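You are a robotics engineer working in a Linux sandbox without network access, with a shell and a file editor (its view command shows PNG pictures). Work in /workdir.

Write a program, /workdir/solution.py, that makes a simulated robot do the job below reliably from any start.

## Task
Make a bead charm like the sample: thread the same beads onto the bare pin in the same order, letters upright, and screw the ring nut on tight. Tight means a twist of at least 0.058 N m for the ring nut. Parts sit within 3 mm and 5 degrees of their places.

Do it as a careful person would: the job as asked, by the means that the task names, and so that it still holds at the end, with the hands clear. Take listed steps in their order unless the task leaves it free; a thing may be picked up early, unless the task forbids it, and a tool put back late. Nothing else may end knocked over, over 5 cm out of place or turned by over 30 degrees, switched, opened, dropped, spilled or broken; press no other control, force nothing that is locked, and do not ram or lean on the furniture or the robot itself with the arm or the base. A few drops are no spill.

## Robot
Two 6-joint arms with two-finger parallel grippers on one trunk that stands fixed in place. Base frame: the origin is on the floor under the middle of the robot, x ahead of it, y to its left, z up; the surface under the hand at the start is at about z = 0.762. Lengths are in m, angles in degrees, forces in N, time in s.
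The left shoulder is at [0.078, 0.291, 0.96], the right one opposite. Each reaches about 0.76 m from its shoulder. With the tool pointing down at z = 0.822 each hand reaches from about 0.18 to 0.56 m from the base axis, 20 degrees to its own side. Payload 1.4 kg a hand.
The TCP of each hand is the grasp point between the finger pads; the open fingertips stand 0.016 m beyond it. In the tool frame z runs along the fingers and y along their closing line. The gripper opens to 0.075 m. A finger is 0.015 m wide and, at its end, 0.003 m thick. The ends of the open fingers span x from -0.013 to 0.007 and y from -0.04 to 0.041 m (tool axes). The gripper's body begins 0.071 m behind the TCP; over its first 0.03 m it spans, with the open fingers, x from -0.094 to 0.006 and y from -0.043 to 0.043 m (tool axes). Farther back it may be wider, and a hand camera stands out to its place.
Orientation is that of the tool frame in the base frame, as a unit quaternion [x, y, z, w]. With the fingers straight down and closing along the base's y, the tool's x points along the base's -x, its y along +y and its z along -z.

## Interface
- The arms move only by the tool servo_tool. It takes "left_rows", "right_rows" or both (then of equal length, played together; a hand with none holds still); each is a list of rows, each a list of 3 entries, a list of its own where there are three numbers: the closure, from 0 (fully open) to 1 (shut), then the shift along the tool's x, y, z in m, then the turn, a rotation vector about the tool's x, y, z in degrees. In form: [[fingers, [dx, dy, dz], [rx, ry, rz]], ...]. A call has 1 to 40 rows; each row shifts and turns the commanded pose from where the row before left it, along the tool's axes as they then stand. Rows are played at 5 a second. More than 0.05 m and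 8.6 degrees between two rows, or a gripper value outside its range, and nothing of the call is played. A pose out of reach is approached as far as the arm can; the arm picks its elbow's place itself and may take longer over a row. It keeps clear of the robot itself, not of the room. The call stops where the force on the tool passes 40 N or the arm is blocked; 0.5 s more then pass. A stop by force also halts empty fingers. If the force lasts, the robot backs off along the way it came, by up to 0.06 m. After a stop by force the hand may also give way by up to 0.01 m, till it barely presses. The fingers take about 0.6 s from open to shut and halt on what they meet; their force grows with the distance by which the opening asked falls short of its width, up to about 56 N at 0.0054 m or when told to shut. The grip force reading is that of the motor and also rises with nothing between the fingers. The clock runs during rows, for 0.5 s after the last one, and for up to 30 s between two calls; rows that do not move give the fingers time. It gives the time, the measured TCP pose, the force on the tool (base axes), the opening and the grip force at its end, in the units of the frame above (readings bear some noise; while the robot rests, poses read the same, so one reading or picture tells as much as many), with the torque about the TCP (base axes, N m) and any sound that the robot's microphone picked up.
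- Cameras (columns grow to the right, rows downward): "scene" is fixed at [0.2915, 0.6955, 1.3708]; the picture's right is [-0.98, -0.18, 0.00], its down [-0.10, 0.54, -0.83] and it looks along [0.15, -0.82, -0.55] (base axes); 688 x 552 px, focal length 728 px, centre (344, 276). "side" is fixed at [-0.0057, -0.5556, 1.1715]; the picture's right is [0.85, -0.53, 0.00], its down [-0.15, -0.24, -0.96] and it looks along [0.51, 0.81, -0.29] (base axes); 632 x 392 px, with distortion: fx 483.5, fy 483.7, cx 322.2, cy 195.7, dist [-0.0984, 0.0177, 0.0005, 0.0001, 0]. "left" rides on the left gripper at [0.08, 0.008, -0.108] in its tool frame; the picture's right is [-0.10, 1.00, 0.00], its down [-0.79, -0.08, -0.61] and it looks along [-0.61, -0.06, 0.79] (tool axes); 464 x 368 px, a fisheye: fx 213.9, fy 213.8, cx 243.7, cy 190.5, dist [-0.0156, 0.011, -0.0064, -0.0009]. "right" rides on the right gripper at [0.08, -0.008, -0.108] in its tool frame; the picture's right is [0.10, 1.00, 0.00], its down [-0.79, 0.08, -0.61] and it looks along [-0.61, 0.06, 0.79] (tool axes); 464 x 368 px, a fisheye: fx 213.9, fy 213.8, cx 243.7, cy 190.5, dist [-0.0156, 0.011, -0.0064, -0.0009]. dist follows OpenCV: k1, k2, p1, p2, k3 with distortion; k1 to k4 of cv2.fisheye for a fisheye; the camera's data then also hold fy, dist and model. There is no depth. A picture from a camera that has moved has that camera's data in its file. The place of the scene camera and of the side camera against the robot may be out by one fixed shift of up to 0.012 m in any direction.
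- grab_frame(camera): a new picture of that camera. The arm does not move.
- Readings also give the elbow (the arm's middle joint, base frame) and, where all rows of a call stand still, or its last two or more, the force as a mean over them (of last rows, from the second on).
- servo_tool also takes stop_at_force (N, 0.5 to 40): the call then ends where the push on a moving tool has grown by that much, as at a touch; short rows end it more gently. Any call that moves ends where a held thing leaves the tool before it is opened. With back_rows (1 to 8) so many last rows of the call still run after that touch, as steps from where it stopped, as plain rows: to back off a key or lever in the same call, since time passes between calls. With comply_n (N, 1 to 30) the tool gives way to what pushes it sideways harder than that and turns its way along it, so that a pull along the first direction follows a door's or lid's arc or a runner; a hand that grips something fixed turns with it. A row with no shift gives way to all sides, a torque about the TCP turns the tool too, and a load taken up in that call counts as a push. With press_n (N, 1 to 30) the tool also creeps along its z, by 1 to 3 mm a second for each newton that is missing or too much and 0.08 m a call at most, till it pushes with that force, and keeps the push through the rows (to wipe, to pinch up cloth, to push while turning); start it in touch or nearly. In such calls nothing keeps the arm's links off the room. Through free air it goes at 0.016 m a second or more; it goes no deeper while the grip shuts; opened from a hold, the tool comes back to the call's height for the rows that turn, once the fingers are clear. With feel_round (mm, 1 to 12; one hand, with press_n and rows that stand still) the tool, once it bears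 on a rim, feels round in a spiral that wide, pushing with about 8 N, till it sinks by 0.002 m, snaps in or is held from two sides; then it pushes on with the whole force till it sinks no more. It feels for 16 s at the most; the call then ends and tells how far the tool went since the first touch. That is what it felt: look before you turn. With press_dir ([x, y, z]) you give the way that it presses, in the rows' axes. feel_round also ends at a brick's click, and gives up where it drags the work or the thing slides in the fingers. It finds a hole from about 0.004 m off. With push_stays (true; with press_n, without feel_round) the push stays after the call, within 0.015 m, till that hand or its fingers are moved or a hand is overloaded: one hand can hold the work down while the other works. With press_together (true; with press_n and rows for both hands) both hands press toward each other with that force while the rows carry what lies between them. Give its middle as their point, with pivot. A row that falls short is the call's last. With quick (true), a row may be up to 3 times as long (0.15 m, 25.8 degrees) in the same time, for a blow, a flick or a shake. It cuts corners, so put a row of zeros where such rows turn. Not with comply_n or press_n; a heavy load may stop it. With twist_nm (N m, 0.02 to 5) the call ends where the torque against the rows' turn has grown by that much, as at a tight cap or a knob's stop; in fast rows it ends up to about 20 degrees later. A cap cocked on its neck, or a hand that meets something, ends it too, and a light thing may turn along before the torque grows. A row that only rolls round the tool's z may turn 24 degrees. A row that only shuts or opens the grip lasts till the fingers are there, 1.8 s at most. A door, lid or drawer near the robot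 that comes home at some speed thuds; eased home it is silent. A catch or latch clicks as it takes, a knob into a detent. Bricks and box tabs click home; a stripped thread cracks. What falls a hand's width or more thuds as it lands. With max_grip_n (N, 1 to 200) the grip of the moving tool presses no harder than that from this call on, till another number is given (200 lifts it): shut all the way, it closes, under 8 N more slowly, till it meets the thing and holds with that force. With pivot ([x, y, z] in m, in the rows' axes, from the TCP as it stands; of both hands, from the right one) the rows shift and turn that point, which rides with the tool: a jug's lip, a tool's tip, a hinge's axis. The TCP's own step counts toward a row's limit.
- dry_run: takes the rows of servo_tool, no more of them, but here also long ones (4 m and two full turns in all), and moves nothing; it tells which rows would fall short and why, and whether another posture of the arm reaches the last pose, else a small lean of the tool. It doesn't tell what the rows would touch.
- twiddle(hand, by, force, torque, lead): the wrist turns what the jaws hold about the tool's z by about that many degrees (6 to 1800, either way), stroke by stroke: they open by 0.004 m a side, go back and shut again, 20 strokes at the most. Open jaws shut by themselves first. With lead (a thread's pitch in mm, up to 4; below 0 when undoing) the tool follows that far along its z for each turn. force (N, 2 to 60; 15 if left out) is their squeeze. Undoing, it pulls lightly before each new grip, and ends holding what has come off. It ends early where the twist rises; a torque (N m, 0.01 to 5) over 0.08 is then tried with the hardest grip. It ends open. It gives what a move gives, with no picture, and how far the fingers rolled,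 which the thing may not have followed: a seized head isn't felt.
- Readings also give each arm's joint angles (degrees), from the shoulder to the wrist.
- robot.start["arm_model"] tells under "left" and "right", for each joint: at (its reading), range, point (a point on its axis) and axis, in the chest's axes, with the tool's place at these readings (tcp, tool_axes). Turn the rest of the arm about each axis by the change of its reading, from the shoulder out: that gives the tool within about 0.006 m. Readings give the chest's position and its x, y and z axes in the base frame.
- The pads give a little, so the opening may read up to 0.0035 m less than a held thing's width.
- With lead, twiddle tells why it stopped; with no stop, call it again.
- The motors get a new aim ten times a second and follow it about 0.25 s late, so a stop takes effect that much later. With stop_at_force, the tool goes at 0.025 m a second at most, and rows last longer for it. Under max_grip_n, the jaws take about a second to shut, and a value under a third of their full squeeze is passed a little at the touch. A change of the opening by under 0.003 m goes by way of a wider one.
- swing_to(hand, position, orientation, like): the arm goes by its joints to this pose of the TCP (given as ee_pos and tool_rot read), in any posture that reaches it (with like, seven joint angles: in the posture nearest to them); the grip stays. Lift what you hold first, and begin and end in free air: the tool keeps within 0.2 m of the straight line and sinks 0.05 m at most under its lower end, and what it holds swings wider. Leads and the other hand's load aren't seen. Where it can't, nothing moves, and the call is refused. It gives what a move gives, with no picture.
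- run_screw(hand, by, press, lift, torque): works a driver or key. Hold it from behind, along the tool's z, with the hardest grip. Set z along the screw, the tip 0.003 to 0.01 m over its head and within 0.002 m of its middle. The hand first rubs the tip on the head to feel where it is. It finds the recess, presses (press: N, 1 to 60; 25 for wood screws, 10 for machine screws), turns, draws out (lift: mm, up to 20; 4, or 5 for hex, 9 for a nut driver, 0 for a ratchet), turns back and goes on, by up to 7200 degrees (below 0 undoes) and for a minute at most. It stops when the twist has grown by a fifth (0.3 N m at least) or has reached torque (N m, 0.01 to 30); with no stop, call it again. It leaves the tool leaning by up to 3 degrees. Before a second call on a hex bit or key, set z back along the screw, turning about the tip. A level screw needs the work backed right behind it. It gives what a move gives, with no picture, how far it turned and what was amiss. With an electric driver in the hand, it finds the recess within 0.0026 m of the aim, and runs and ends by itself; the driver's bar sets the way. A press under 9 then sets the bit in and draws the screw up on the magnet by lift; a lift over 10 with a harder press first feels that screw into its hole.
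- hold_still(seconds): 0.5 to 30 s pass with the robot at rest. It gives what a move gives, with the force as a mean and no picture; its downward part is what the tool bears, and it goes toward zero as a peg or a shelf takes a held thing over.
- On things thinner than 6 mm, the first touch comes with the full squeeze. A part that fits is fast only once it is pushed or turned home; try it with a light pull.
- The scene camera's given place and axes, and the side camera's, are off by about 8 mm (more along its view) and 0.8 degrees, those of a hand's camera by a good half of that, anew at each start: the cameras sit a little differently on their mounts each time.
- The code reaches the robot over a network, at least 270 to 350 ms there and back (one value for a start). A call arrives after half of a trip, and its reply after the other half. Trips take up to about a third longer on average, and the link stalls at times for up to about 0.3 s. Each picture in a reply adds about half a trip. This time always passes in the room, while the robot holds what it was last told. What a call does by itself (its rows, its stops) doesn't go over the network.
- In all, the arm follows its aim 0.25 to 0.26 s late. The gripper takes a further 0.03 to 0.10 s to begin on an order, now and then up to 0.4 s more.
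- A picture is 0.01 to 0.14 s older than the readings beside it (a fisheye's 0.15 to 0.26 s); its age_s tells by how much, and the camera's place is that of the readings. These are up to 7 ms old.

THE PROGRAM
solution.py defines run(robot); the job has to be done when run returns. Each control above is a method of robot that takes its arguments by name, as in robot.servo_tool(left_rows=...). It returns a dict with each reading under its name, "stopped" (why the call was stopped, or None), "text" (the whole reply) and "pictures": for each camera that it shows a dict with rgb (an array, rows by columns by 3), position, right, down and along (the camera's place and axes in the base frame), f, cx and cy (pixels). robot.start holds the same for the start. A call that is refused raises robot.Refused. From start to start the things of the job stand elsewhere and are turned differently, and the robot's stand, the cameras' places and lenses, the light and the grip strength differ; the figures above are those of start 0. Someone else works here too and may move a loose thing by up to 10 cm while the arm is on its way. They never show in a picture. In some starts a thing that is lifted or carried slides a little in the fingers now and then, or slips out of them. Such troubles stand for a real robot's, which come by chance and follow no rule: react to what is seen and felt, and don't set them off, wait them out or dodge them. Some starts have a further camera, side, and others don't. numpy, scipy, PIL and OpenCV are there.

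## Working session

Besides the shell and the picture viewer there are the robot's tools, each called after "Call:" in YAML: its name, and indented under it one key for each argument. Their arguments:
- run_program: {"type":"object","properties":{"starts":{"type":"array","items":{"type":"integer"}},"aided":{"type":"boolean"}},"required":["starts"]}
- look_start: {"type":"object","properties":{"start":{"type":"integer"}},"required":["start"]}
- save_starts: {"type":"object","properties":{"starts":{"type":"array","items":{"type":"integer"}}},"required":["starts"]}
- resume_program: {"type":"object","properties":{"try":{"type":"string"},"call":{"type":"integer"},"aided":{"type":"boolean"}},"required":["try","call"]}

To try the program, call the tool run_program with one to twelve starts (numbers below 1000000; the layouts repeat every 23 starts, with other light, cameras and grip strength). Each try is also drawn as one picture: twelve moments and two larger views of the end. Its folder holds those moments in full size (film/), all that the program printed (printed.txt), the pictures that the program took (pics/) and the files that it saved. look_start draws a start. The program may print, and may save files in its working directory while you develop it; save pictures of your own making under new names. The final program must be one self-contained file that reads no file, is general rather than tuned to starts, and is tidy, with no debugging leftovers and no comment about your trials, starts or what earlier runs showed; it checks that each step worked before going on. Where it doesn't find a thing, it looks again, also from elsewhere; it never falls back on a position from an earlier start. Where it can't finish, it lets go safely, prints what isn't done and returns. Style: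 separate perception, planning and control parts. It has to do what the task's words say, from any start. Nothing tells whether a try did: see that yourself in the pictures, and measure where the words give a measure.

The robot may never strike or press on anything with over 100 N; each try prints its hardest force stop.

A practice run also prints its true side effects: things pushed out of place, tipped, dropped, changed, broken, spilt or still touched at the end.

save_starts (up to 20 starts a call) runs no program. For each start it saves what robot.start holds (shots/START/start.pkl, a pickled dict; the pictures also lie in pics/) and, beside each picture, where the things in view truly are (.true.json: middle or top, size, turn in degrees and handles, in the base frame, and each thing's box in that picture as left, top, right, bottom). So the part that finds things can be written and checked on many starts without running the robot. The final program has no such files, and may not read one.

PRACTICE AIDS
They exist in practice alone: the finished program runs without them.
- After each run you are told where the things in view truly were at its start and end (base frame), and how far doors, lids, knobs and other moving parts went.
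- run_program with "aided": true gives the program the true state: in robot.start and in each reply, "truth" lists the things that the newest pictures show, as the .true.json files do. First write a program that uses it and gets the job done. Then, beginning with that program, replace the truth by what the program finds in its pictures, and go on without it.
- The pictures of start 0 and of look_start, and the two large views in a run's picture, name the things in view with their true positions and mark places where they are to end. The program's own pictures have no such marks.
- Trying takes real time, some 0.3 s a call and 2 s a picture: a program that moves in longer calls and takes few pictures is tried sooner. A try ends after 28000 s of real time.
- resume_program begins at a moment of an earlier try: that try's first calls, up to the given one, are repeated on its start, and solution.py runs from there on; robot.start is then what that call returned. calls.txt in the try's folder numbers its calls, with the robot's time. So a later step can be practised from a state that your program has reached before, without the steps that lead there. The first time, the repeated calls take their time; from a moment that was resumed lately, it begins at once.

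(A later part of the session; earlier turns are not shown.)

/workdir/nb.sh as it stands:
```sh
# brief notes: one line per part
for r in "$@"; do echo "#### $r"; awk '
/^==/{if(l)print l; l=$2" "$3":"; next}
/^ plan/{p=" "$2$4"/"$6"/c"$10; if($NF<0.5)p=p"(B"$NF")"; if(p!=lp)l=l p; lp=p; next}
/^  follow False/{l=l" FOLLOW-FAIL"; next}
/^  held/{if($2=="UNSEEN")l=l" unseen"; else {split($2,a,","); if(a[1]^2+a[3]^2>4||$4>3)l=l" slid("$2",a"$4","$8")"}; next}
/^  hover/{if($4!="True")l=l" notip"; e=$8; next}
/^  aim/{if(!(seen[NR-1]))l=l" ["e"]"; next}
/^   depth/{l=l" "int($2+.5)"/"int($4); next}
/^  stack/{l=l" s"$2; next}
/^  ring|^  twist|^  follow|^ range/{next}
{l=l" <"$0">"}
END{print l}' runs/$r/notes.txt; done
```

```bash
cd /workdir; ls; ls src; wc -l src/*.py; sh nb.sh 020_start2
```

```text
an1.py
an10.py
an11.py
an12.py
an13.py
an14.py
an15.py
an16.py
an17.py
an18.py
an2.py
an3.py
an4.py
an5.py
an6.py
an7.py
an8.py
an9.py
build.sh
c1.txt
c2.txt
cal0.pkl
cal0.py
cal1.py
cl.py
cs.py
dev
e1.py
e2.py
ed.py
ev1.py
ev1.sh
ev2.py
ev3.py
explib.py
fake.py
ims0.pkl
ims1.pkl
kin.py
kin0.py
ld.py
lib.py
mk.sh
mont.py
mt.py
nb.sh
notes.txt
nt.sh
par.sh
pics
prep.py
pv.py
rp.py
runs
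shots
solution.py
src
src_old
start0
t1.py
t2.py
t3.py
t4.py
tr.py
v
v1.py
00_head.py
10_known.py
12_arm.py
20_view.py
24_match.py
30_gauge.py
32_chart.py
40_plan.py
50_control.py
60_job.py
   110 src/00_head.py
   142 src/10_known.py
    75 src/12_arm.py
   203 src/20_view.py
   297 src/24_match.py
   142 src/30_gauge.py
   334 src/32_chart.py
   321 src/40_plan.py
   156 src/50_control.py
   405 src/60_job.py
  2185 total
#### 020_start2
 < read btEKAMwp 0.16> <survey t 37.20 tip -4.2,4.8 btEKAMwp things 15 missing []>
black disc: R40/35/c0.0 < gone> R40/35/c0.0(B0.49) < gone> L-60/35/c0.0(B0.48) L-60/35/c0.0 [-2.1,0.2,3.3] 0/0 [-1.7,0.5,6.4] 3/10 6/11 6/11 notip [-1.3,0.4,1.3] 0/0 [-1.8,0.2,4.7] -1/0 [-1.4,0.7,4.8] 8/11 8/11 8/11 s-0.96 s0.62
teal barrel: R10/35/c0.0 [-0.7,0.2,-0.1] 4/4 11/11 s-0.95 s0.37
green letter: L24/-20/c79.3 < gone> < > look_at> < > sweep> <!! travel Setback the arm was held back> < > recover> < > look_at> < > sweep> < > sweep> L28/-20/c76.0 R42/5/c116.5 <!! travel Setback the arm was held back> < > recover> R42/5/c110.5 L37/-25/c88.8 R-47/5/c131.2 L37/-25/c85.8 R-44/5/c121.8 L38/-25/c89.8 L40/-25/c113.3 FOLLOW-FAIL <!! pick Setback the green letter bead is no longer between the fingers> < > recover> L40/-25/c110.6 < gone> < > look_at> < > sweep> <  ROUTE 1 -8.2,-8.2,343.1> < > sweep> L31/-20/c71.6 R-45/5/c130.1 <  ROUTE 1 250.8,-4.1,-3.6> L37/-25/c82.6 R-43/10/c86.5 <  ROUTE 3 264.8,4.2,7.5> L39/-25/c87.1 <  ROUTE 3 8.2,3.5,265.2> L41/-25/c119.4 FOLLOW-FAIL <!! pick Setback the green letter bead is no longer between the fingers> < > recover> L41/-25/c117.2 < gone> < > look_at> < > sweep> <  ROUTE 1 -13.4,-13.4,343.3> < > sweep> L29/-20/c70.6 < gone> < > look_at> < > sweep> <  ROUTE 1 -0.9,-0.9,343.3> <!! travel Setback the arm was held back>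 < > recover> < > look_at> < > sweep> < > sweep> L30/-20/c70.5 < gone> < > look_at> < > sweep> <  ROUTE 1 -4.0,-4.0,343.4> <!! travel Setback the arm was held back> < > recover> < > look_at> < > sweep> < > sweep> L31/-20/c70.1 < gone> < > look_at> < > sweep> <  ROUTE 1 -2.9,-2.9,343.4> < > sweep> L30/-20/c69.7 < gone> R39/5/c54.9(B0.21) <!! travel Setback the arm was held back> < > recover> L37/-25/c80.6 <  ROUTE 3 14.7,11.1,265.1> L39/-25/c93.3 FOLLOW-FAIL <!! pick Setback the green letter bead is no longer between the fingers> < > recover> L39/-25/c93.4 <!! travel Setback the arm was held back> < > recover> <!! travel Setback the arm was held back> < > recover> <!! add Unfinished the green letter bead couldn't be put on the pin> < > recover> <end t 753.20 calls 407 cpu 135>
```

```bash
cd /workdir; cat src/60_job.py
```

```text
# ======================================================================================
# The job
# ======================================================================================

class Unfinished(Exception):
    """The job can't be finished."""


class Job:
    # For the left hand: x, y, azimuth, lean and finger opening; the varied openings serve to calibrate the camera
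    SURVEY = [(0.30, 0.28, -10, 10, 75 * MM), (0.30, 0.10, -20, 14, 30 * MM), (0.42, 0.08, -5, 35, 75 * MM),
              (0.38, 0.15, 30, 32, 10 * MM), (0.46, 0.30, -5, 35, 50 * MM), (0.44, 0.28, -65, 35, 75 * MM)]
    WIDE_SURVEY = [(0.28, 0.20, -50, 10, FULL_OPENING), (0.36, 0.05, -40, 20, FULL_OPENING), (0.50, 0.10, -10, 25, FULL_OPENING),
                   (0.42, 0.20, 50, 20, FULL_OPENING), (0.42, 0.38, 20, 20, FULL_OPENING), (0.30, 0.36, 60, 15, FULL_OPENING)]
    ATTEMPTS, PECKS, STROKES = 10, 16, 45
    CARRY_GRIP, TWIST_GRIP = 25, 12

    def __init__(self, robot):
        self.robot, self.scene = robot, Scene()
        self.hands = [Hand(robot, side, self.scene.gauge) for side in SIDES]
        self.arms = [hand.model for hand in self.hands]
        self.hits, self.last_seen, self.order, self.is_tight = {hand: [] for hand in self.hands}, {}, None, False

    def do(self):
        self.survey()
        for kind in [*self.order, RING_NUT]:
            self.add(kind)
        self.tighten()
        self.check_charm()

    # ---- Getting about

    def hand_of(self, arm):
        return self.hands[self.arms.index(arm)]

    def travel(self, hand, joints):
        route = [joints]
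        if self.scene.clutter is not None:
            opening = max(hand.opening, FULL_OPENING * (1 - hand.closure))
            route = plan_route(hand.model, Obstacles(self.scene), hand.joints, joints, opening, hand.load.ball if hand.load else None)
        self.heed(hand.travel(route))
        if norm(hand.pose.p - hand.model.hand(joints).p) > 30 * MM:
            raise Setback("the arm was held back")

    @staticmethod
    def heed(stopped):
        if stopped:
            raise Setback(stopped)

    def park(self, hand):
        joints = hand.model.joints(Pose(np.array([0.28, 0.32 * SIDES[hand.side], CRUISE_Z]), tool_frame(0, 15)))
        if np.abs(hand.joints - joints).max() > 6:
            self.travel(hand, joints)

    def go(self, hand, pose):
        """Take a hand to a pose, with the other hand out of the way."""
        for other in self.hands:
            if other is not hand:
                self.park(other)
        self.travel(hand, hand.model.joints(pose))

    def look(self, hand):
        shot = hand.shoot()
        self.scene.take_in([shot])
        hand.play = shot.play
        return shot

    # ---- Looking round

    def sweep(self, hand, stations):
        shots, side = [], SIDES[hand.side]
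        for x, y, azimuth, lean, opening in stations:
            hand.aim_fingers(opening)
            self.go(hand, Pose(np.array([x, side * y, CRUISE_Z]), tool_frame(side * azimuth, lean)))
            shots.append(hand.shoot())
        return shots

    def look_at(self, point, slope, count):
        """Shots of a point from several sides."""
        shots = []
        for arm, pose in islice(plan_views(self.arms, Obstacles(self.scene), point, slope), count):
            hand = self.hand_of(arm)
            hand.aim_fingers(FULL_OPENING)
            self.go(hand, pose)
            shots.append(self.look(hand))
        return shots

    def survey(self):
        """Calibrate the cameras, find the pin and the parts, and read the sample."""
        scene, shots = self.scene, []
        for hand in self.hands:
            if hand.pose.p[2] < CRUISE_Z - 30 * MM:
                self.heed(hand.move(Pose(np.r_[hand.pose.p[:2], CRUISE_Z], tool_frame(hand.joints[0], 32))))
        for hand in self.hands:
            own = self.sweep(hand, self.SURVEY)
            hand.model.mount = fit_mount([shot.view for shot in own], hand.model.mount)
            for shot in own:
                shot.refresh()
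            shots += own
        if not scene.survey(shots):
            shots += [shot for hand in self.hands for shot in self.sweep(hand, self.WIDE_SURVEY)]
            if not scene.survey(shots):
                raise Unfinished("the bare pin wasn't found")
        order, evidence = read_stack([shot.view for shot in shots], scene.sample)
        if evidence < 0.1 or len(set(order)) < len(order):
            shots += self.look_at(scene.sample + STACK_LENGTH / 2 * UP, 25, 3)
            scene.sample = find_sample([shot.view for shot in shots])
            order, evidence = read_stack([shot.view for shot in shots], scene.sample)
        if evidence < -0.1:
            raise Unfinished("the sample couldn't be read")
        self.order = order

    def locate(self, kind):
        """A part on the table; if none is known, it is sought where it last was, and then everywhere."""
        searches = [lambda: self.look_at(self.last_seen[kind], 55, 3)] * (kind in self.last_seen)
        searches += [lambda stations=stations: [shot for hand in self.hands for shot in self.sweep(hand, stations)]
                     for stations in (self.SURVEY, self.WIDE_SURVEY)]
        for search in searches:
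            if self.scene.find(kind):
                break
            shots = search()
            self.scene.take_in(shots)
            self.scene.discover(shots, 2)
            if not self.scene.find(kind):
                self.scene.discover(shots, 1, [HUES[kind.colour]])
        if not self.scene.find(kind):
            raise Unfinished(f"the {kind} wasn't found")
        return self.scene.find(kind)

    # ---- Picking up and putting down

    def approach(self, kind):
        """Bring a hand over a part, and make sure there of what it is and how it lies."""
        scene, grasp = self.scene, None
        for _ in range(self.ATTEMPTS):
            thing = self.locate(kind)
            self.last_seen[kind] = thing.mark.place
            grasp = grasp or plan_grasp(self.arms, scene, thing)
            hand = self.hand_of(grasp.arm)
            hand.aim_fingers(grasp.opening)
            self.go(hand, grasp.pose.shifted(LOOK_HEIGHT * UP))
            shot = self.look(hand)
            scene.inspect(shot, thing)
            if thing is not scene.find(kind):
                scene.discover([shot], 1, [thing.hue])
                grasp = None
                continue
            hand.play = shot.play
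            planned, grasp = grasp, plan_grasp(self.arms, scene, thing, grasp)
            if grasp.is_near(planned):
                return hand, thing, grasp
        raise Setback(f"no steady view of the {kind}")

    def pick(self, kind):
        hand, thing, grasp = self.approach(kind)
        hand.aim_fingers(grasp.opening)
        self.heed(hand.move(grasp.pose.shifted(NEAR_HEIGHT * UP), speed=0.5))
        for height, speed in ((NEAR_HEIGHT, 0.2), (0, None)):
            hand.nudge(np.zeros(3), grasp.pose.p + height * UP, 1.2 * MM, 1.5 * MM)
            shot = self.look(hand)
            if not self.scene.follow_up(shot, thing):
                raise Setback(f"the {kind} is no longer between the fingers")
            hand.play, grasp = shot.play, grasp.brought_to(thing)
            if speed:
                self.heed(hand.move(grasp.pose, speed=speed))
        hand.nudge(np.zeros(3), grasp.pose.p, 1.2 * MM, 1.0 * MM)
        hand.set_fingers(0, rows=6, max_grip_n=self.CARRY_GRIP)
        hand.load = Load(kind, gripped(kind.shape, hand.pose.inverse() @ thing.pose), grasp)
        self.scene.things.remove(thing)
        self.check_load(hand)
        self.heed(hand.move(hand.pose.shifted(50 * MM * UP), speed=0.5))
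        self.check_load(hand, doubt_turn=True)
        return hand

    def check_load(self, hand, doubt_turn=False):
        """See how the load sits in the fingers now; gives the shot."""
        if not hand.holds:
            raise Setback(f"the {hand.load.kind} isn't held as it should be")
        load, shot = hand.load, hand.shoot()
        load.inside = right_way_up(load.kind.shape, see_held(shot, load.kind, load.inside, doubt_turn))
        return shot

    def let_go(self, hand):
        """Open the fingers and lift them clear."""
        hand.set_fingers(max(hand.load.grasp.opening, hand.opening + 8 * MM))
        hand.load = None
        hand.move(hand.pose.shifted(40 * MM * UP), speed=0.5)

    def set_down(self, hand):
        load, scene = hand.load, self.scene
        pose = plan_set_down(hand.model, scene, load.kind.shape, load.inside, hand.pose.p)
        self.go(hand, pose.shifted(LOOK_HEIGHT * UP))
        self.look(hand)
        self.heed(hand.move(pose.shifted(4 * MM * UP), speed=0.3))
        hand.nudge(np.zeros(3), pose.p, 5 * MM, MM)
        scene.note_put_down(load.kind, hand.pose @ load.inside)
        self.let_go(hand)

    def recover(self):
        """Get the hands empty and clear after a setback."""
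        for hand in self.hands:
            if hand.load:
                self.last_seen[hand.load.kind] = np.r_[hand.pose.p[:2], Scene.BEAD_Z]
            if hand.load and hand.opening > 2 * MM and hand.pose.p[2] > TABLE_Z + 35 * MM:
                hand.move(hand.pose.shifted(30 * MM * UP), speed=0.3)
                try:
                    self.set_down(hand)
                except Setback:
                    pass
            if hand.load:
                self.let_go(hand)
            elif hand.pose.p[2] < CRUISE_Z - 60 * MM:
                hand.move(hand.pose.shifted(30 * MM * UP), speed=0.5)

    # ---- Threading

    def add(self, kind):
        """Get one more part onto the pin."""
        for _ in range(self.ATTEMPTS):
            try:
                hand = self.pick(kind)
                if self.plan_threading(hand)[1] > REGRASP_COST + 8:
                    self.set_down(hand)
                    continue
                self.thread(hand)
                if kind is RING_NUT:
                    self.start_nut(hand)
                else:
                    self.drop_bead(hand)
                self.scene.stack.append(kind)
                return
            except Setback:
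                self.recover()
        raise Unfinished(f"the {kind} couldn't be put on the pin")

    def plan_threading(self, hand):
        scene, load = self.scene, hand.load
        return plan_threading(hand.model, Obstacles(scene, scene.tip), scene.tip.place, load.kind.shape, load.inside)

    def hover(self, hand, azimuth, height, reach=5 * MM):
        """Hold the load upright over the pin and look at both; tells whether the pin showed."""
        self.heed(hand.move(hover_pose(hand.load, self.scene.tip.place + height * UP, azimuth), speed=0.6))
        shot = self.check_load(hand)
        self.scene.take_in([shot])
        return self.settle_on_pin(hand, shot, reach)

    def settle_on_pin(self, hand, shot, reach):
        shows = self.scene.sight_tip(shot, reach)
        self.scene.gauge.adjust([shot], (20, 8, 4))
        hand.play = shot.play
        return shows

    def depth_on_pin(self, hand):
        """How far the load's foot is below the pin's tip."""
        shot = self.check_load(hand)
        if hand.load.kind is RING_NUT:
            self.settle_on_pin(hand, shot, 7 * MM)
        return self.scene.tip.place[2] - hand.pose.apply(hand.load.foot)[2]

    def thread(self, hand):
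        """Set the load down on the pin's tip, a little elsewhere each time, until the pin goes into its hole."""
        scene, load = self.scene, hand.load
        pose, _ = self.plan_threading(hand)
        azimuth = azimuth_of(pose)
        self.go(hand, pose.shifted(35 * MM * UP))
        for swing in (0,) if self.hits[hand] else (35, -35, 0):
            self.hover(hand, azimuth + swing, 20 * MM, 9 * MM)
        search = HoleSearch(azimuth, self.hits[hand])
        for _ in range(self.PECKS):
            if not self.hover(hand, azimuth, 13 * MM) and not self.hover(hand, azimuth, 20 * MM, 10 * MM):
                raise Setback("the pin's tip doesn't show")
            hand.nudge(load.foot, scene.tip.place + search.best() + 4 * MM * UP, 0.5 * MM, 1.5 * MM)
            tried = hand.pose.apply(load.foot) - scene.tip.place
            hand.sink(load.foot, PIN_TIP_Z - 8 * MM)
            if self.has_entered(hand):
                self.hits[hand].append(tried)
                return
            search.missed(tried)
        raise Setback("the pin doesn't go into the hole")

    def has_entered(self, hand):
        """Whether the pin is in the load's hole; a bead is then lowered far enough to be let go."""
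        depth = self.depth_on_pin(hand)
        if hand.load.kind is RING_NUT or depth < 2.5 * MM:
            return depth > 2.5 * MM
        for _ in range(2):
            if depth < THREAD_LENGTH - 2 * MM:
                hand.sink(hand.load.foot, PIN_TIP_Z - THREAD_LENGTH - MM)
                depth = self.depth_on_pin(hand)
        return depth > 7 * MM and norm((hand.pose.apply(hand.load.foot) - self.scene.tip.place)[:2]) < 9 * MM

    def jog(self, hand, width):
        """Tap a bead from both sides, to free it from the shoulder below the pin's thread."""
        middle, opening = hand.pose, hand.opening
        hand.set_fingers(width + 3 * MM, rows=2)
        for side in (1, -1, 0):
            hand.move(middle.shifted(side * 4 * MM * middle.R[:, 1]), speed=0.1)
        hand.set_fingers(opening, rows=2)

    def drop_bead(self, hand):
        """Let a threaded bead slide down the pin, and see that it has."""
        scene, kind, azimuth = self.scene, hand.load.kind, azimuth_of(hand.pose)
        hand.set_fingers(hand.load.grasp.opening)
        for _ in range(4):
            if stack_evidence([hand.shoot().view], kind, scene.tip.place - THREAD_LENGTH * UP) < 0.05:
                break
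            self.jog(hand, kind.shape.width)
        self.let_go(hand)
        self.last_seen[kind] = np.r_[scene.tip.place[:2], Scene.BEAD_Z]
        self.go(hand, Pose(scene.tip.place + 35 * MM * UP - 55 * MM * level(azimuth), tool_frame(azimuth, 22)))
        if stack_evidence([self.look(hand).view], kind, scene.stack_top) < 0.1:
            views = [shot.view for shot in self.look_at(scene.stack_top, 30, 2)]
            if stack_evidence(views, kind, scene.stack_top) < 0:
                raise Setback(f"the {kind} isn't on the pin")

    # ---- The nut

    def ring(self):
        return np.r_[self.scene.tip.place[:2], self.nut_height] + RING_MIDDLE

    def twist(self, hand, by, speed, torque):
        """Turn the hand clockwise about the pin; gives why it stopped early, or None."""
        angles = -np.linspace(0, by, 30)[1:]
        swings = Pose(self.ring() + np.outer(angles / 360, THREAD_PITCH * UP), turn(UP, angles))
        poses = swings @ hand.pose.shifted(-self.ring())
        return hand.follow(hand.model.joints(poses), speed=speed, twist_nm=torque)

    def start_nut(self, hand):
        """Turn the nut onto the thread as far as the wrist goes before letting go of it."""
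        self.nut_hand, self.nut_height = hand, (hand.pose @ hand.load.inside).p[2]
        low, _ = plan_strokes(hand.model, Obstacles(self.scene, self.scene.tip), self.ring())
        self.twist(hand, np.clip(azimuth_of(hand.pose) - low, 5, 45), 0.5, 0.15)
        hand.set_fingers(STROKE_OPENING)
        hand.load = None

    def face_ring(self, hand, azimuth):
        """Swing the open hand round the nut and look; gives the azimuth, modulo 180, of the ring's plane."""
        hand.follow(hand.model.joints(stroke_pose(self.ring(), np.linspace(azimuth_of(hand.pose), azimuth, 30))))
        shot = self.look(hand)
        self.settle_on_pin(hand, shot, 5 * MM)
        nut = self.scene.see_nut(shot, self.nut_height)
        if nut is None:
            raise Unfinished("the nut doesn't show on the pin")
        self.nut_height += 0.6 * (nut.p[2] - self.nut_height)
        return heading(nut.R[:, 0])

    def tighten(self):
        """Turn the nut stroke by stroke, until it sits on the beads and twice stands up to the twist."""
        hand = self.nut_hand
        low, high = plan_strokes(hand.model, Obstacles(self.scene, self.scene.tip), self.ring())
        ring, wary, refusals = self.face_ring(hand, high), 0, 0
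        for _ in range(self.STROKES):
            lag = (ring - high + 15) % 180 - 15
            start = high if lag < 60 or (lag < 100 and not wary) else high + lag - 180
            if abs(azimuth_of(hand.pose) - start) > 8:
                ring = self.face_ring(hand, start)
            hand.nudge(np.zeros(3), stroke_pose(self.ring(), azimuth_of(hand.pose)).p, 1.2 * MM, 1.5 * MM)
            hand.set_fingers(0, rows=5, max_grip_n=self.TWIST_GRIP)
            gripping, start = hand.opening > 2 * MM, azimuth_of(hand.pose)
            stopped = self.twist(hand, min(start - low, 40 if wary else 180), 0.25 if wary else 0.6, 0.2 if wary else 0.15)
            end, opening = azimuth_of(hand.pose), hand.opening
            hand.set_fingers(STROKE_OPENING, rows=3)
            before, ring = ring, self.face_ring(hand, high)
            advance = (before - ring + 30) % 180 - 30
            balked = "torque" in (stopped or "") or wrap(advance - (start - end), 180) < -25
            refusals = refusals + 1 if gripping and wary and balked and advance < 25 else 0
            wary = 3 if balked else max(wary - 1, 0)
            if refusals >= 2 and self.nut_height + NUT.foot[2] < self.scene.stack_top[2] + 2.5 * MM:
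                self.is_tight = True
                break
        hand.move(hand.pose.shifted(50 * MM * UP), speed=0.5)
        if not self.is_tight:
            raise Unfinished("the nut didn't come tight")

    # ---- The end

    def check_charm(self):
        foot = np.r_[self.scene.tip.place[:2], PIN_FOOT_Z]
        made, _ = read_stack([shot.view for shot in self.look_at(foot + STACK_LENGTH / 2 * UP, 25, 2)], foot)
        if made != self.order:
            raise Unfinished("the charm doesn't look like the sample: " + ", ".join(map(str, made)))

    def clear_hands(self):
        for hand in self.hands:
            try:
                self.park(hand)
            except Setback as setback:
                print(f"The {hand.side} hand stopped short of its resting place: {setback}")

    def undone(self):
        if self.order is None:
            return ["the whole charm"]
        steps = [f"put on the {kind}" for kind in [*self.order, RING_NUT][len(self.scene.stack):]]
        return steps + ["tighten the nut"] * (not self.is_tight)


def run(robot):
    job = Job(robot)
    try:
        job.do()
        print("The charm is made and its nut is tight.")
    except (Unfinished, Setback, robot.Refused) as trouble:
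        job.recover()
        print(f"Stopped: {trouble}. Not done: {'; '.join(job.undone()) or 'the final check'}.")
    job.clear_hands()
```

```bash
cd /workdir; cat src/00_head.py src/10_known.py src/12_arm.py
```

```text
"""Copy a sample bead charm: thread its beads onto the bare pin and screw the ring nut on.

The file has four parts: what is known beforehand, perception, planning and control; the job
at the end ties them together.  Lengths are in m and angles in degrees, in the base frame.
"""
from dataclasses import dataclass, field, replace
from functools import cached_property, partial
from itertools import islice, product
from operator import itemgetter

import cv2
import numpy as np
from scipy import ndimage
from scipy.linalg import block_diag
from scipy.optimize import least_squares
from scipy.spatial.transform import Rotation

# ======================================================================================
# Geometry
# ======================================================================================

MM = 0.001
EX, EY, UP = np.eye(3)


def unit(v):
    return v / np.maximum(np.linalg.norm(v, axis=-1, keepdims=True), 1e-12)


def norm(v):
    return float(np.linalg.norm(v))


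def from_rotvec(v):
    return Rotation.from_rotvec(np.reshape(v, (-1, 3)), degrees=True).as_matrix().reshape(np.shape(v) + (3,))


def to_rotvec(R):
    return Rotation.from_matrix(R).as_rotvec(degrees=True)


def turn(axis, degrees):
    return from_rotvec(np.multiply.outer(degrees, axis))


def angle_between(a, b):
    return float(np.degrees(np.arccos(np.clip(unit(a) @ unit(b), -1, 1))))


def shortest_turn(a, b):
    """The smallest rotation that takes direction a to direction b."""
    axis = np.cross(a, b)
    return turn(unit(axis if norm(axis) > 1e-9 else np.cross(a, [0.6, 0.8, 0.0])), angle_between(a, b))


def heading(v):
    return float(np.degrees(np.arctan2(v[1], v[0])))


def level(azimuth):
    return turn(UP, azimuth) @ EX


def wrap(angle, period=360.0):
    return (angle + period / 2) % period - period / 2


def tool_frame(azimuth, lean):
    """Tool axes with a level closing line and the fingers leaning from straight down toward the azimuth."""
    return turn(UP, azimuth) @ turn(EY, -np.asarray(lean)) @ np.diag([-1.0, 1.0, -1.0])


def azimuth_of(pose):
    return np.degrees(np.arctan2(-pose.R[..., 0, 1], pose.R[..., 1, 1]))


@dataclass
class Pose:
    """A place and an orientation, or a stack of them."""
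    p: np.ndarray
    R: np.ndarray = field(default_factory=lambda: np.eye(3))

    def __matmul__(self, other):
        return Pose(self.p + (self.R @ other.p[..., None])[..., 0], self.R @ other.R)

    def __getitem__(self, index):
        return Pose(self.p[index], self.R[index])

    def inverse(self):
        back = np.swapaxes(self.R, -1, -2)
        return Pose(-(back @ self.p[..., None])[..., 0], back)

    def apply(self, points):
        return np.asarray(points) @ np.swapaxes(self.R, -1, -2) + (self.p[:, None] if self.p.ndim > 1 else self.p)

    def shifted(self, by):
        return Pose(self.p + by, self.R)

    def turned(self, R, about):
        return Pose(about + R @ (self.p - about), R @ self.R)

    def toward(self, other, share):
        return Pose(self.p + np.multiply.outer(share, other.p - self.p),
                    turn(to_rotvec(other.R @ self.R.T), share) @ self.R)

    @property
    def axis(self):
        return self.R[..., 2]


# ======================================================================================
# Known beforehand: the kit's parts
# ======================================================================================

TABLE_Z = 0.762
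BOARD_Z = TABLE_Z + 6 * MM
COLLAR_Z = TABLE_Z + 25 * MM
PIN_FOOT_Z = TABLE_Z + 28 * MM
PIN_TIP_Z = TABLE_Z + 174 * MM
SAMPLE_FOOT_Z = TABLE_Z + 37 * MM
STACK_LENGTH = 137 * MM
CRUISE_Z = TABLE_Z + 270 * MM
PIN_RADIUS = 2.4 * MM
THREAD_RADIUS, THREAD_LENGTH, THREAD_PITCH = 2 * MM, 11 * MM, 0.8 * MM
RING_MIDDLE, RING_RADIUS, WIRE_RADIUS = 6.2 * MM * UP, 9.3 * MM, 2.1 * MM


def lathe(profile, count=20):
    """Points on a body of revolution, from pairs of radius and height in mm."""
    radii, heights = np.transpose(profile)
    return MM * (level(np.arange(count) * 360 / count) * radii[:, None, None] + heights[:, None, None] * UP).reshape(-1, 3)


def on_ends(radius, height, ends=(-1, 1)):
    """Round marks on a part's ends, each as an outward normal and a stack of convex polygons."""
    return tuple((end * UP, lathe([(radius, end * height / 2)], 14)[None]) for end in ends)


def on_cube(polygons, ends=()):
    """Flat polygons, in mm from the middle of a face, as marks on the four sides of a letter bead."""
    turns = [turn(UP, azimuth) for azimuth in (0, 90, 180, 270)] + [turn(EY, -90 * end) for end in ends]
    return tuple((R @ EX, MM * np.insert(np.array(polygons, float), 0, 9, axis=-1) @ R.T) for R in turns)


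@dataclass(frozen=True, eq=False)
class Shape:
    """A part's form about its middle, with z along its hole: convex pieces, a wire's middle line and flat faces."""
    name: str
    height: float
    width: float
    pieces: tuple
    wire: np.ndarray = None
    faces: tuple = ()
    centroid: np.ndarray = field(default_factory=lambda: np.zeros(3))

    @classmethod
    def turned(cls, name, *profile, faces=()):
        """A bead with equal ends, from the upper half of its profile."""
        points = lathe(np.vstack([profile, np.multiply(profile, (1, -1))]))
        return cls(name, 2 * profile[0][1] * MM, 2 * profile[-1][0] * MM, (points,), faces=faces)

    @cached_property
    def points(self):
        if self.wire is None:
            return np.vstack(self.pieces)
        return np.vstack([*self.pieces, (self.wire[:, None] + WIRE_RADIUS * np.r_[np.eye(3), -np.eye(3)]).reshape(-1, 3)])

    @cached_property
    def radius(self):
        return np.linalg.norm(self.points, axis=1).max()

    @property
    def foot(self):
        return -self.height / 2 * UP

    @property
    def handle(self):
        """Where the fingers hold it."""
        return RING_MIDDLE if self.wire is not None else np.zeros(3)

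    @property
    def is_round(self):
        """Whether it is the same all round and either way up."""
        return self.name in ("disc", "round", "barrel")

    def depth(self, R):
        """How far the part reaches below its middle when it is turned like this."""
        return -(self.points @ R[2]).min()


DISC = Shape.turned("disc", (7.3, 6), (9.3, 5.2), (11.6, 3.7), (12.6, 1.8), (13, 0))
ROUND = Shape.turned("round", (5.1, 9.5), (7.7, 7.6), (9.6, 5.2), (10.6, 2.7), (11, 0))
BARREL = Shape.turned("barrel", (7, 11), (8, 8.8), (8.9, 6), (9.35, 3), (9.5, 0), faces=on_ends(7, 22))
CUBE = Shape("letter", 18 * MM, 18 * MM,
             (MM * np.vstack([(7.3 + 1.7 * unit(np.indices((2, 2, 2)).T.reshape(-1, 3))) * corner
                              for corner in product((-1, 1), repeat=3)]),),
             faces=on_cube([[(-8.3, -8.3), (8.3, -8.3), (8.3, 8.3), (-8.3, 8.3)]], ends=(-1, 1)))
NUT = Shape("nut", 35 * MM, 23 * MM, (lathe([(8, -17.5), (8, -7)]), lathe([(8, -7), (3.1, -2)])),
            RING_MIDDLE + RING_RADIUS * turn(EY, np.arange(0, 360, 9)) @ EX, centroid=-4.5 * MM * UP)

# log(R/G), log(B/G) and log brightness, each against that of the table top
COLOURS = {
    "black": (-0.22, 0.31, -0.85), "white": (-0.23, 0.27, 0.45), "teal": (-0.92, 0.25, -0.50),
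    "green": (-0.76, -0.28, -0.30), "yellow": (-0.11, -0.66, 0.10), "orange": (0.28, -0.34, -0.15),
    "pink": (0.18, 0.48, 0.15), "purple": (0.13, 0.88, -0.20), "red": (0.69, 0.40, -0.35),
    "blue": (-0.65, 0.90, -0.50), "gold": (0.06, -0.55, -0.20),
}
WOOD, BOARD, PAPER = (0.0, 0.0, 0.0), (-0.27, 0.35, 0.0), (-0.14, 0.39, 0.48)
HUES = {name: ("warm" if name in ("yellow", "orange", "gold") else name) for name in COLOURS}

# The two ends of each stroke of a letter, in mm from the middle of a face
LETTERS = {
    "A": [(-2.8, -6, -0.7, 6.4), (2.8, -6, 0.7, 6.4), (-0.8, -2.7, 0.8, -2.7)],
    "E": [(-1.7, -6, -1.7, 6.4), (-0.6, 5.3, 2.7, 5.3), (-0.4, 0.2, 2.5, 0.2), (-0.4, -5, 2.7, -5)],
    "K": [(-2.1, -6, -2.1, 6.6), (-0.2, 0.5, 2.2, 6.6), (0.3, 1, 2.6, -5.8)],
    "M": [(-4.1, -6.2, -4, 6.4), (4.2, -6.2, 4, 6.4), (-2.4, 6.4, -0.1, -6), (2.4, 6.4, 0.2, -6)],
    "T": [(-3, 5.5, 3, 5.5), (0, 4.4, 0, -5.8)],
}


@dataclass(frozen=True, eq=False)
class Kind:
    colour: str
    shape: Shape
    letter: str = ""

    def __str__(self):
        return "ring nut" if self.shape is NUT else f"{self.colour} {self.shape.name} bead"

    @cached_property
    def dark_marks(self):
        """The holes and the letters."""
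        holes = on_ends(3, self.shape.height / MM, (-1,) if self.shape is NUT else (-1, 1))
        if not self.letter:
            return holes
        lines = np.reshape(LETTERS[self.letter], (-1, 2, 2))
        aside = 1.25 * unit(lines[:, 1] - lines[:, 0])[:, None, ::-1] * (1, -1)
        return holes + on_cube(np.concatenate([lines + aside, lines[:, ::-1] - aside], axis=1))


BEADS = [
    Kind("black", DISC), Kind("white", DISC), Kind("yellow", DISC), Kind("teal", BARREL), Kind("blue", BARREL),
    Kind("purple", ROUND), Kind("red", ROUND), Kind("pink", CUBE, "M"), Kind("orange", CUBE, "A"),
    Kind("yellow", CUBE, "K"), Kind("green", CUBE, "E"), Kind("white", CUBE, "T"),
]
RING_NUT = Kind("gold", NUT)


def kinds_of(hue):
    return [kind for kind in [*BEADS, RING_NUT] if HUES[kind.colour] == hue]


# ======================================================================================
# Known beforehand: the robot's arms and hands
# ======================================================================================

SIDES = {"left": 1, "right": -1}
STAND_FRONT, STAND_TOP = 0.175, 0.845
FULL_OPENING = 75 * MM
FINGER_FRONT = 6 * MM
FINGER_Z = MM * np.array([16, 8, 0, -8, -16, -24, -32, -42, -55])
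FINGER_BACK = MM * np.array([-3.1, -12.9, -21.1, -27.6, -34.3, -41, -62, -94, -94])
FINGER_THICKNESS = MM * np.array([2.85, 4.2, 5.7, 6.95, 9.7, 13.2, 16.4, 20.6, 25])
FINGER_CORNER = np.array([FINGER_FRONT, 0, FINGER_Z[0]])


def finger_sections(opening, z):
    """The corners (inner front, outer front, inner back) of both fingers at the depths z, in tool axes."""
    back, thickness = (np.interp(-z, -FINGER_Z, row) for row in (FINGER_BACK, FINGER_THICKNESS))
    front, inner = np.full_like(z, FINGER_FRONT), np.full_like(z, opening / 2)
    recess = 0.0475 * (10.5 * MM - z)
    corners = np.array([[front, inner, z], [front, inner + thickness, z], [back, inner + recess, z]]).transpose(0, 2, 1)
    return np.array([corners, corners * (1, -1, 1)])


class Linkage:
    """One arm's kinematics: base yaw, three pitch joints, wrist yaw and tool roll."""
    AXES = np.array([UP, EY, EY, EY, EX, UP])
    LINKS = np.array([[0.02, 0, 0], [0, 0, 0.264], [-0.06, 0, 0.245], [0, 0, 0.074], [0, 0, 0], [0.044, 0, 0.1662]])
    LIMITS = np.array([[-140, 140], [-88, 118], [2, 175], [-88, 88], [-88, 88], [-118, 118]])
    MASSES = np.array([0, 1.4, 1.0, 0.45, 0.35, 0.6])

    def __init__(self, base):
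        self.base = base

    def chain(self, joints):
        """The tool's pose, and a point on each joint's axis and that axis."""
        joints = np.asarray(joints, float)
        pose, pivots, axes = Pose(np.broadcast_to(self.base, joints.shape[:-1] + (3,))), [], []
        for index, (axis, link) in enumerate(zip(self.AXES, self.LINKS)):
            R = pose.R @ turn(axis, joints[..., index])
            pivots.append(pose.p)
            axes.append(R @ axis)
            pose = Pose(pose.p + R @ link, R)
        return pose, np.stack(pivots, -2), np.stack(axes, -2)

    def tool(self, joints):
        return self.chain(joints)[0]

    def joints(self, tool):
        wrist = tool.p - tool.R @ self.LINKS[5] - self.base
        yaw = np.degrees(np.arctan2(wrist[..., 1], wrist[..., 0]))
        R = turn(UP, -yaw) @ tool.R
        pitch = np.arctan2(R[..., 0, 2], R[..., 2, 2]) % (2 * np.pi)
        out = np.hypot(wrist[..., 0], wrist[..., 1]) - self.LINKS[0, 0] - self.LINKS[3, 2] * np.sin(pitch)
        up = wrist[..., 2] - self.LINKS[3, 2] * np.cos(pitch)
        upper, fore = norm(self.LINKS[1]), norm(self.LINKS[2])
        bend = np.arccos(np.clip((out ** 2 + up ** 2 - upper ** 2 - fore ** 2) / (2 * upper * fore), -1, 1))
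        shoulder = np.arctan2(out, up) - np.arctan2(fore * np.sin(bend), upper + fore * np.cos(bend))
        elbow = bend - np.arctan2(self.LINKS[2, 0], self.LINKS[2, 2])
        rest = [shoulder, elbow, pitch - shoulder - elbow, -np.arcsin(np.clip(R[..., 1, 2], -1, 1)),
                np.arctan2(R[..., 1, 0], R[..., 1, 1])]
        return np.stack([yaw, *np.degrees(rest)], -1)

    def leeway(self, joints):
        """Degrees left to the nearest joint limit or to the stretched elbow."""
        to_limits = np.minimum(joints - self.LIMITS[:, 0], self.LIMITS[:, 1] - joints).min(-1)
        return np.minimum(to_limits, (joints[..., 2] - 24) / 2)

    def gravity_torques(self, joints):
        tool, pivots, axes = self.chain(joints)
        middles = (pivots + np.concatenate([pivots[..., 1:, :], (tool.p - 0.04 * tool.axis)[..., None, :]], -2)) / 2
        beyond = np.triu(np.ones((6, 6))) * self.MASSES
        moments = beyond @ middles - beyond.sum(1)[:, None] * pivots
        return np.sum(np.cross(moments, -9.81 * UP) * axes, -1)
```

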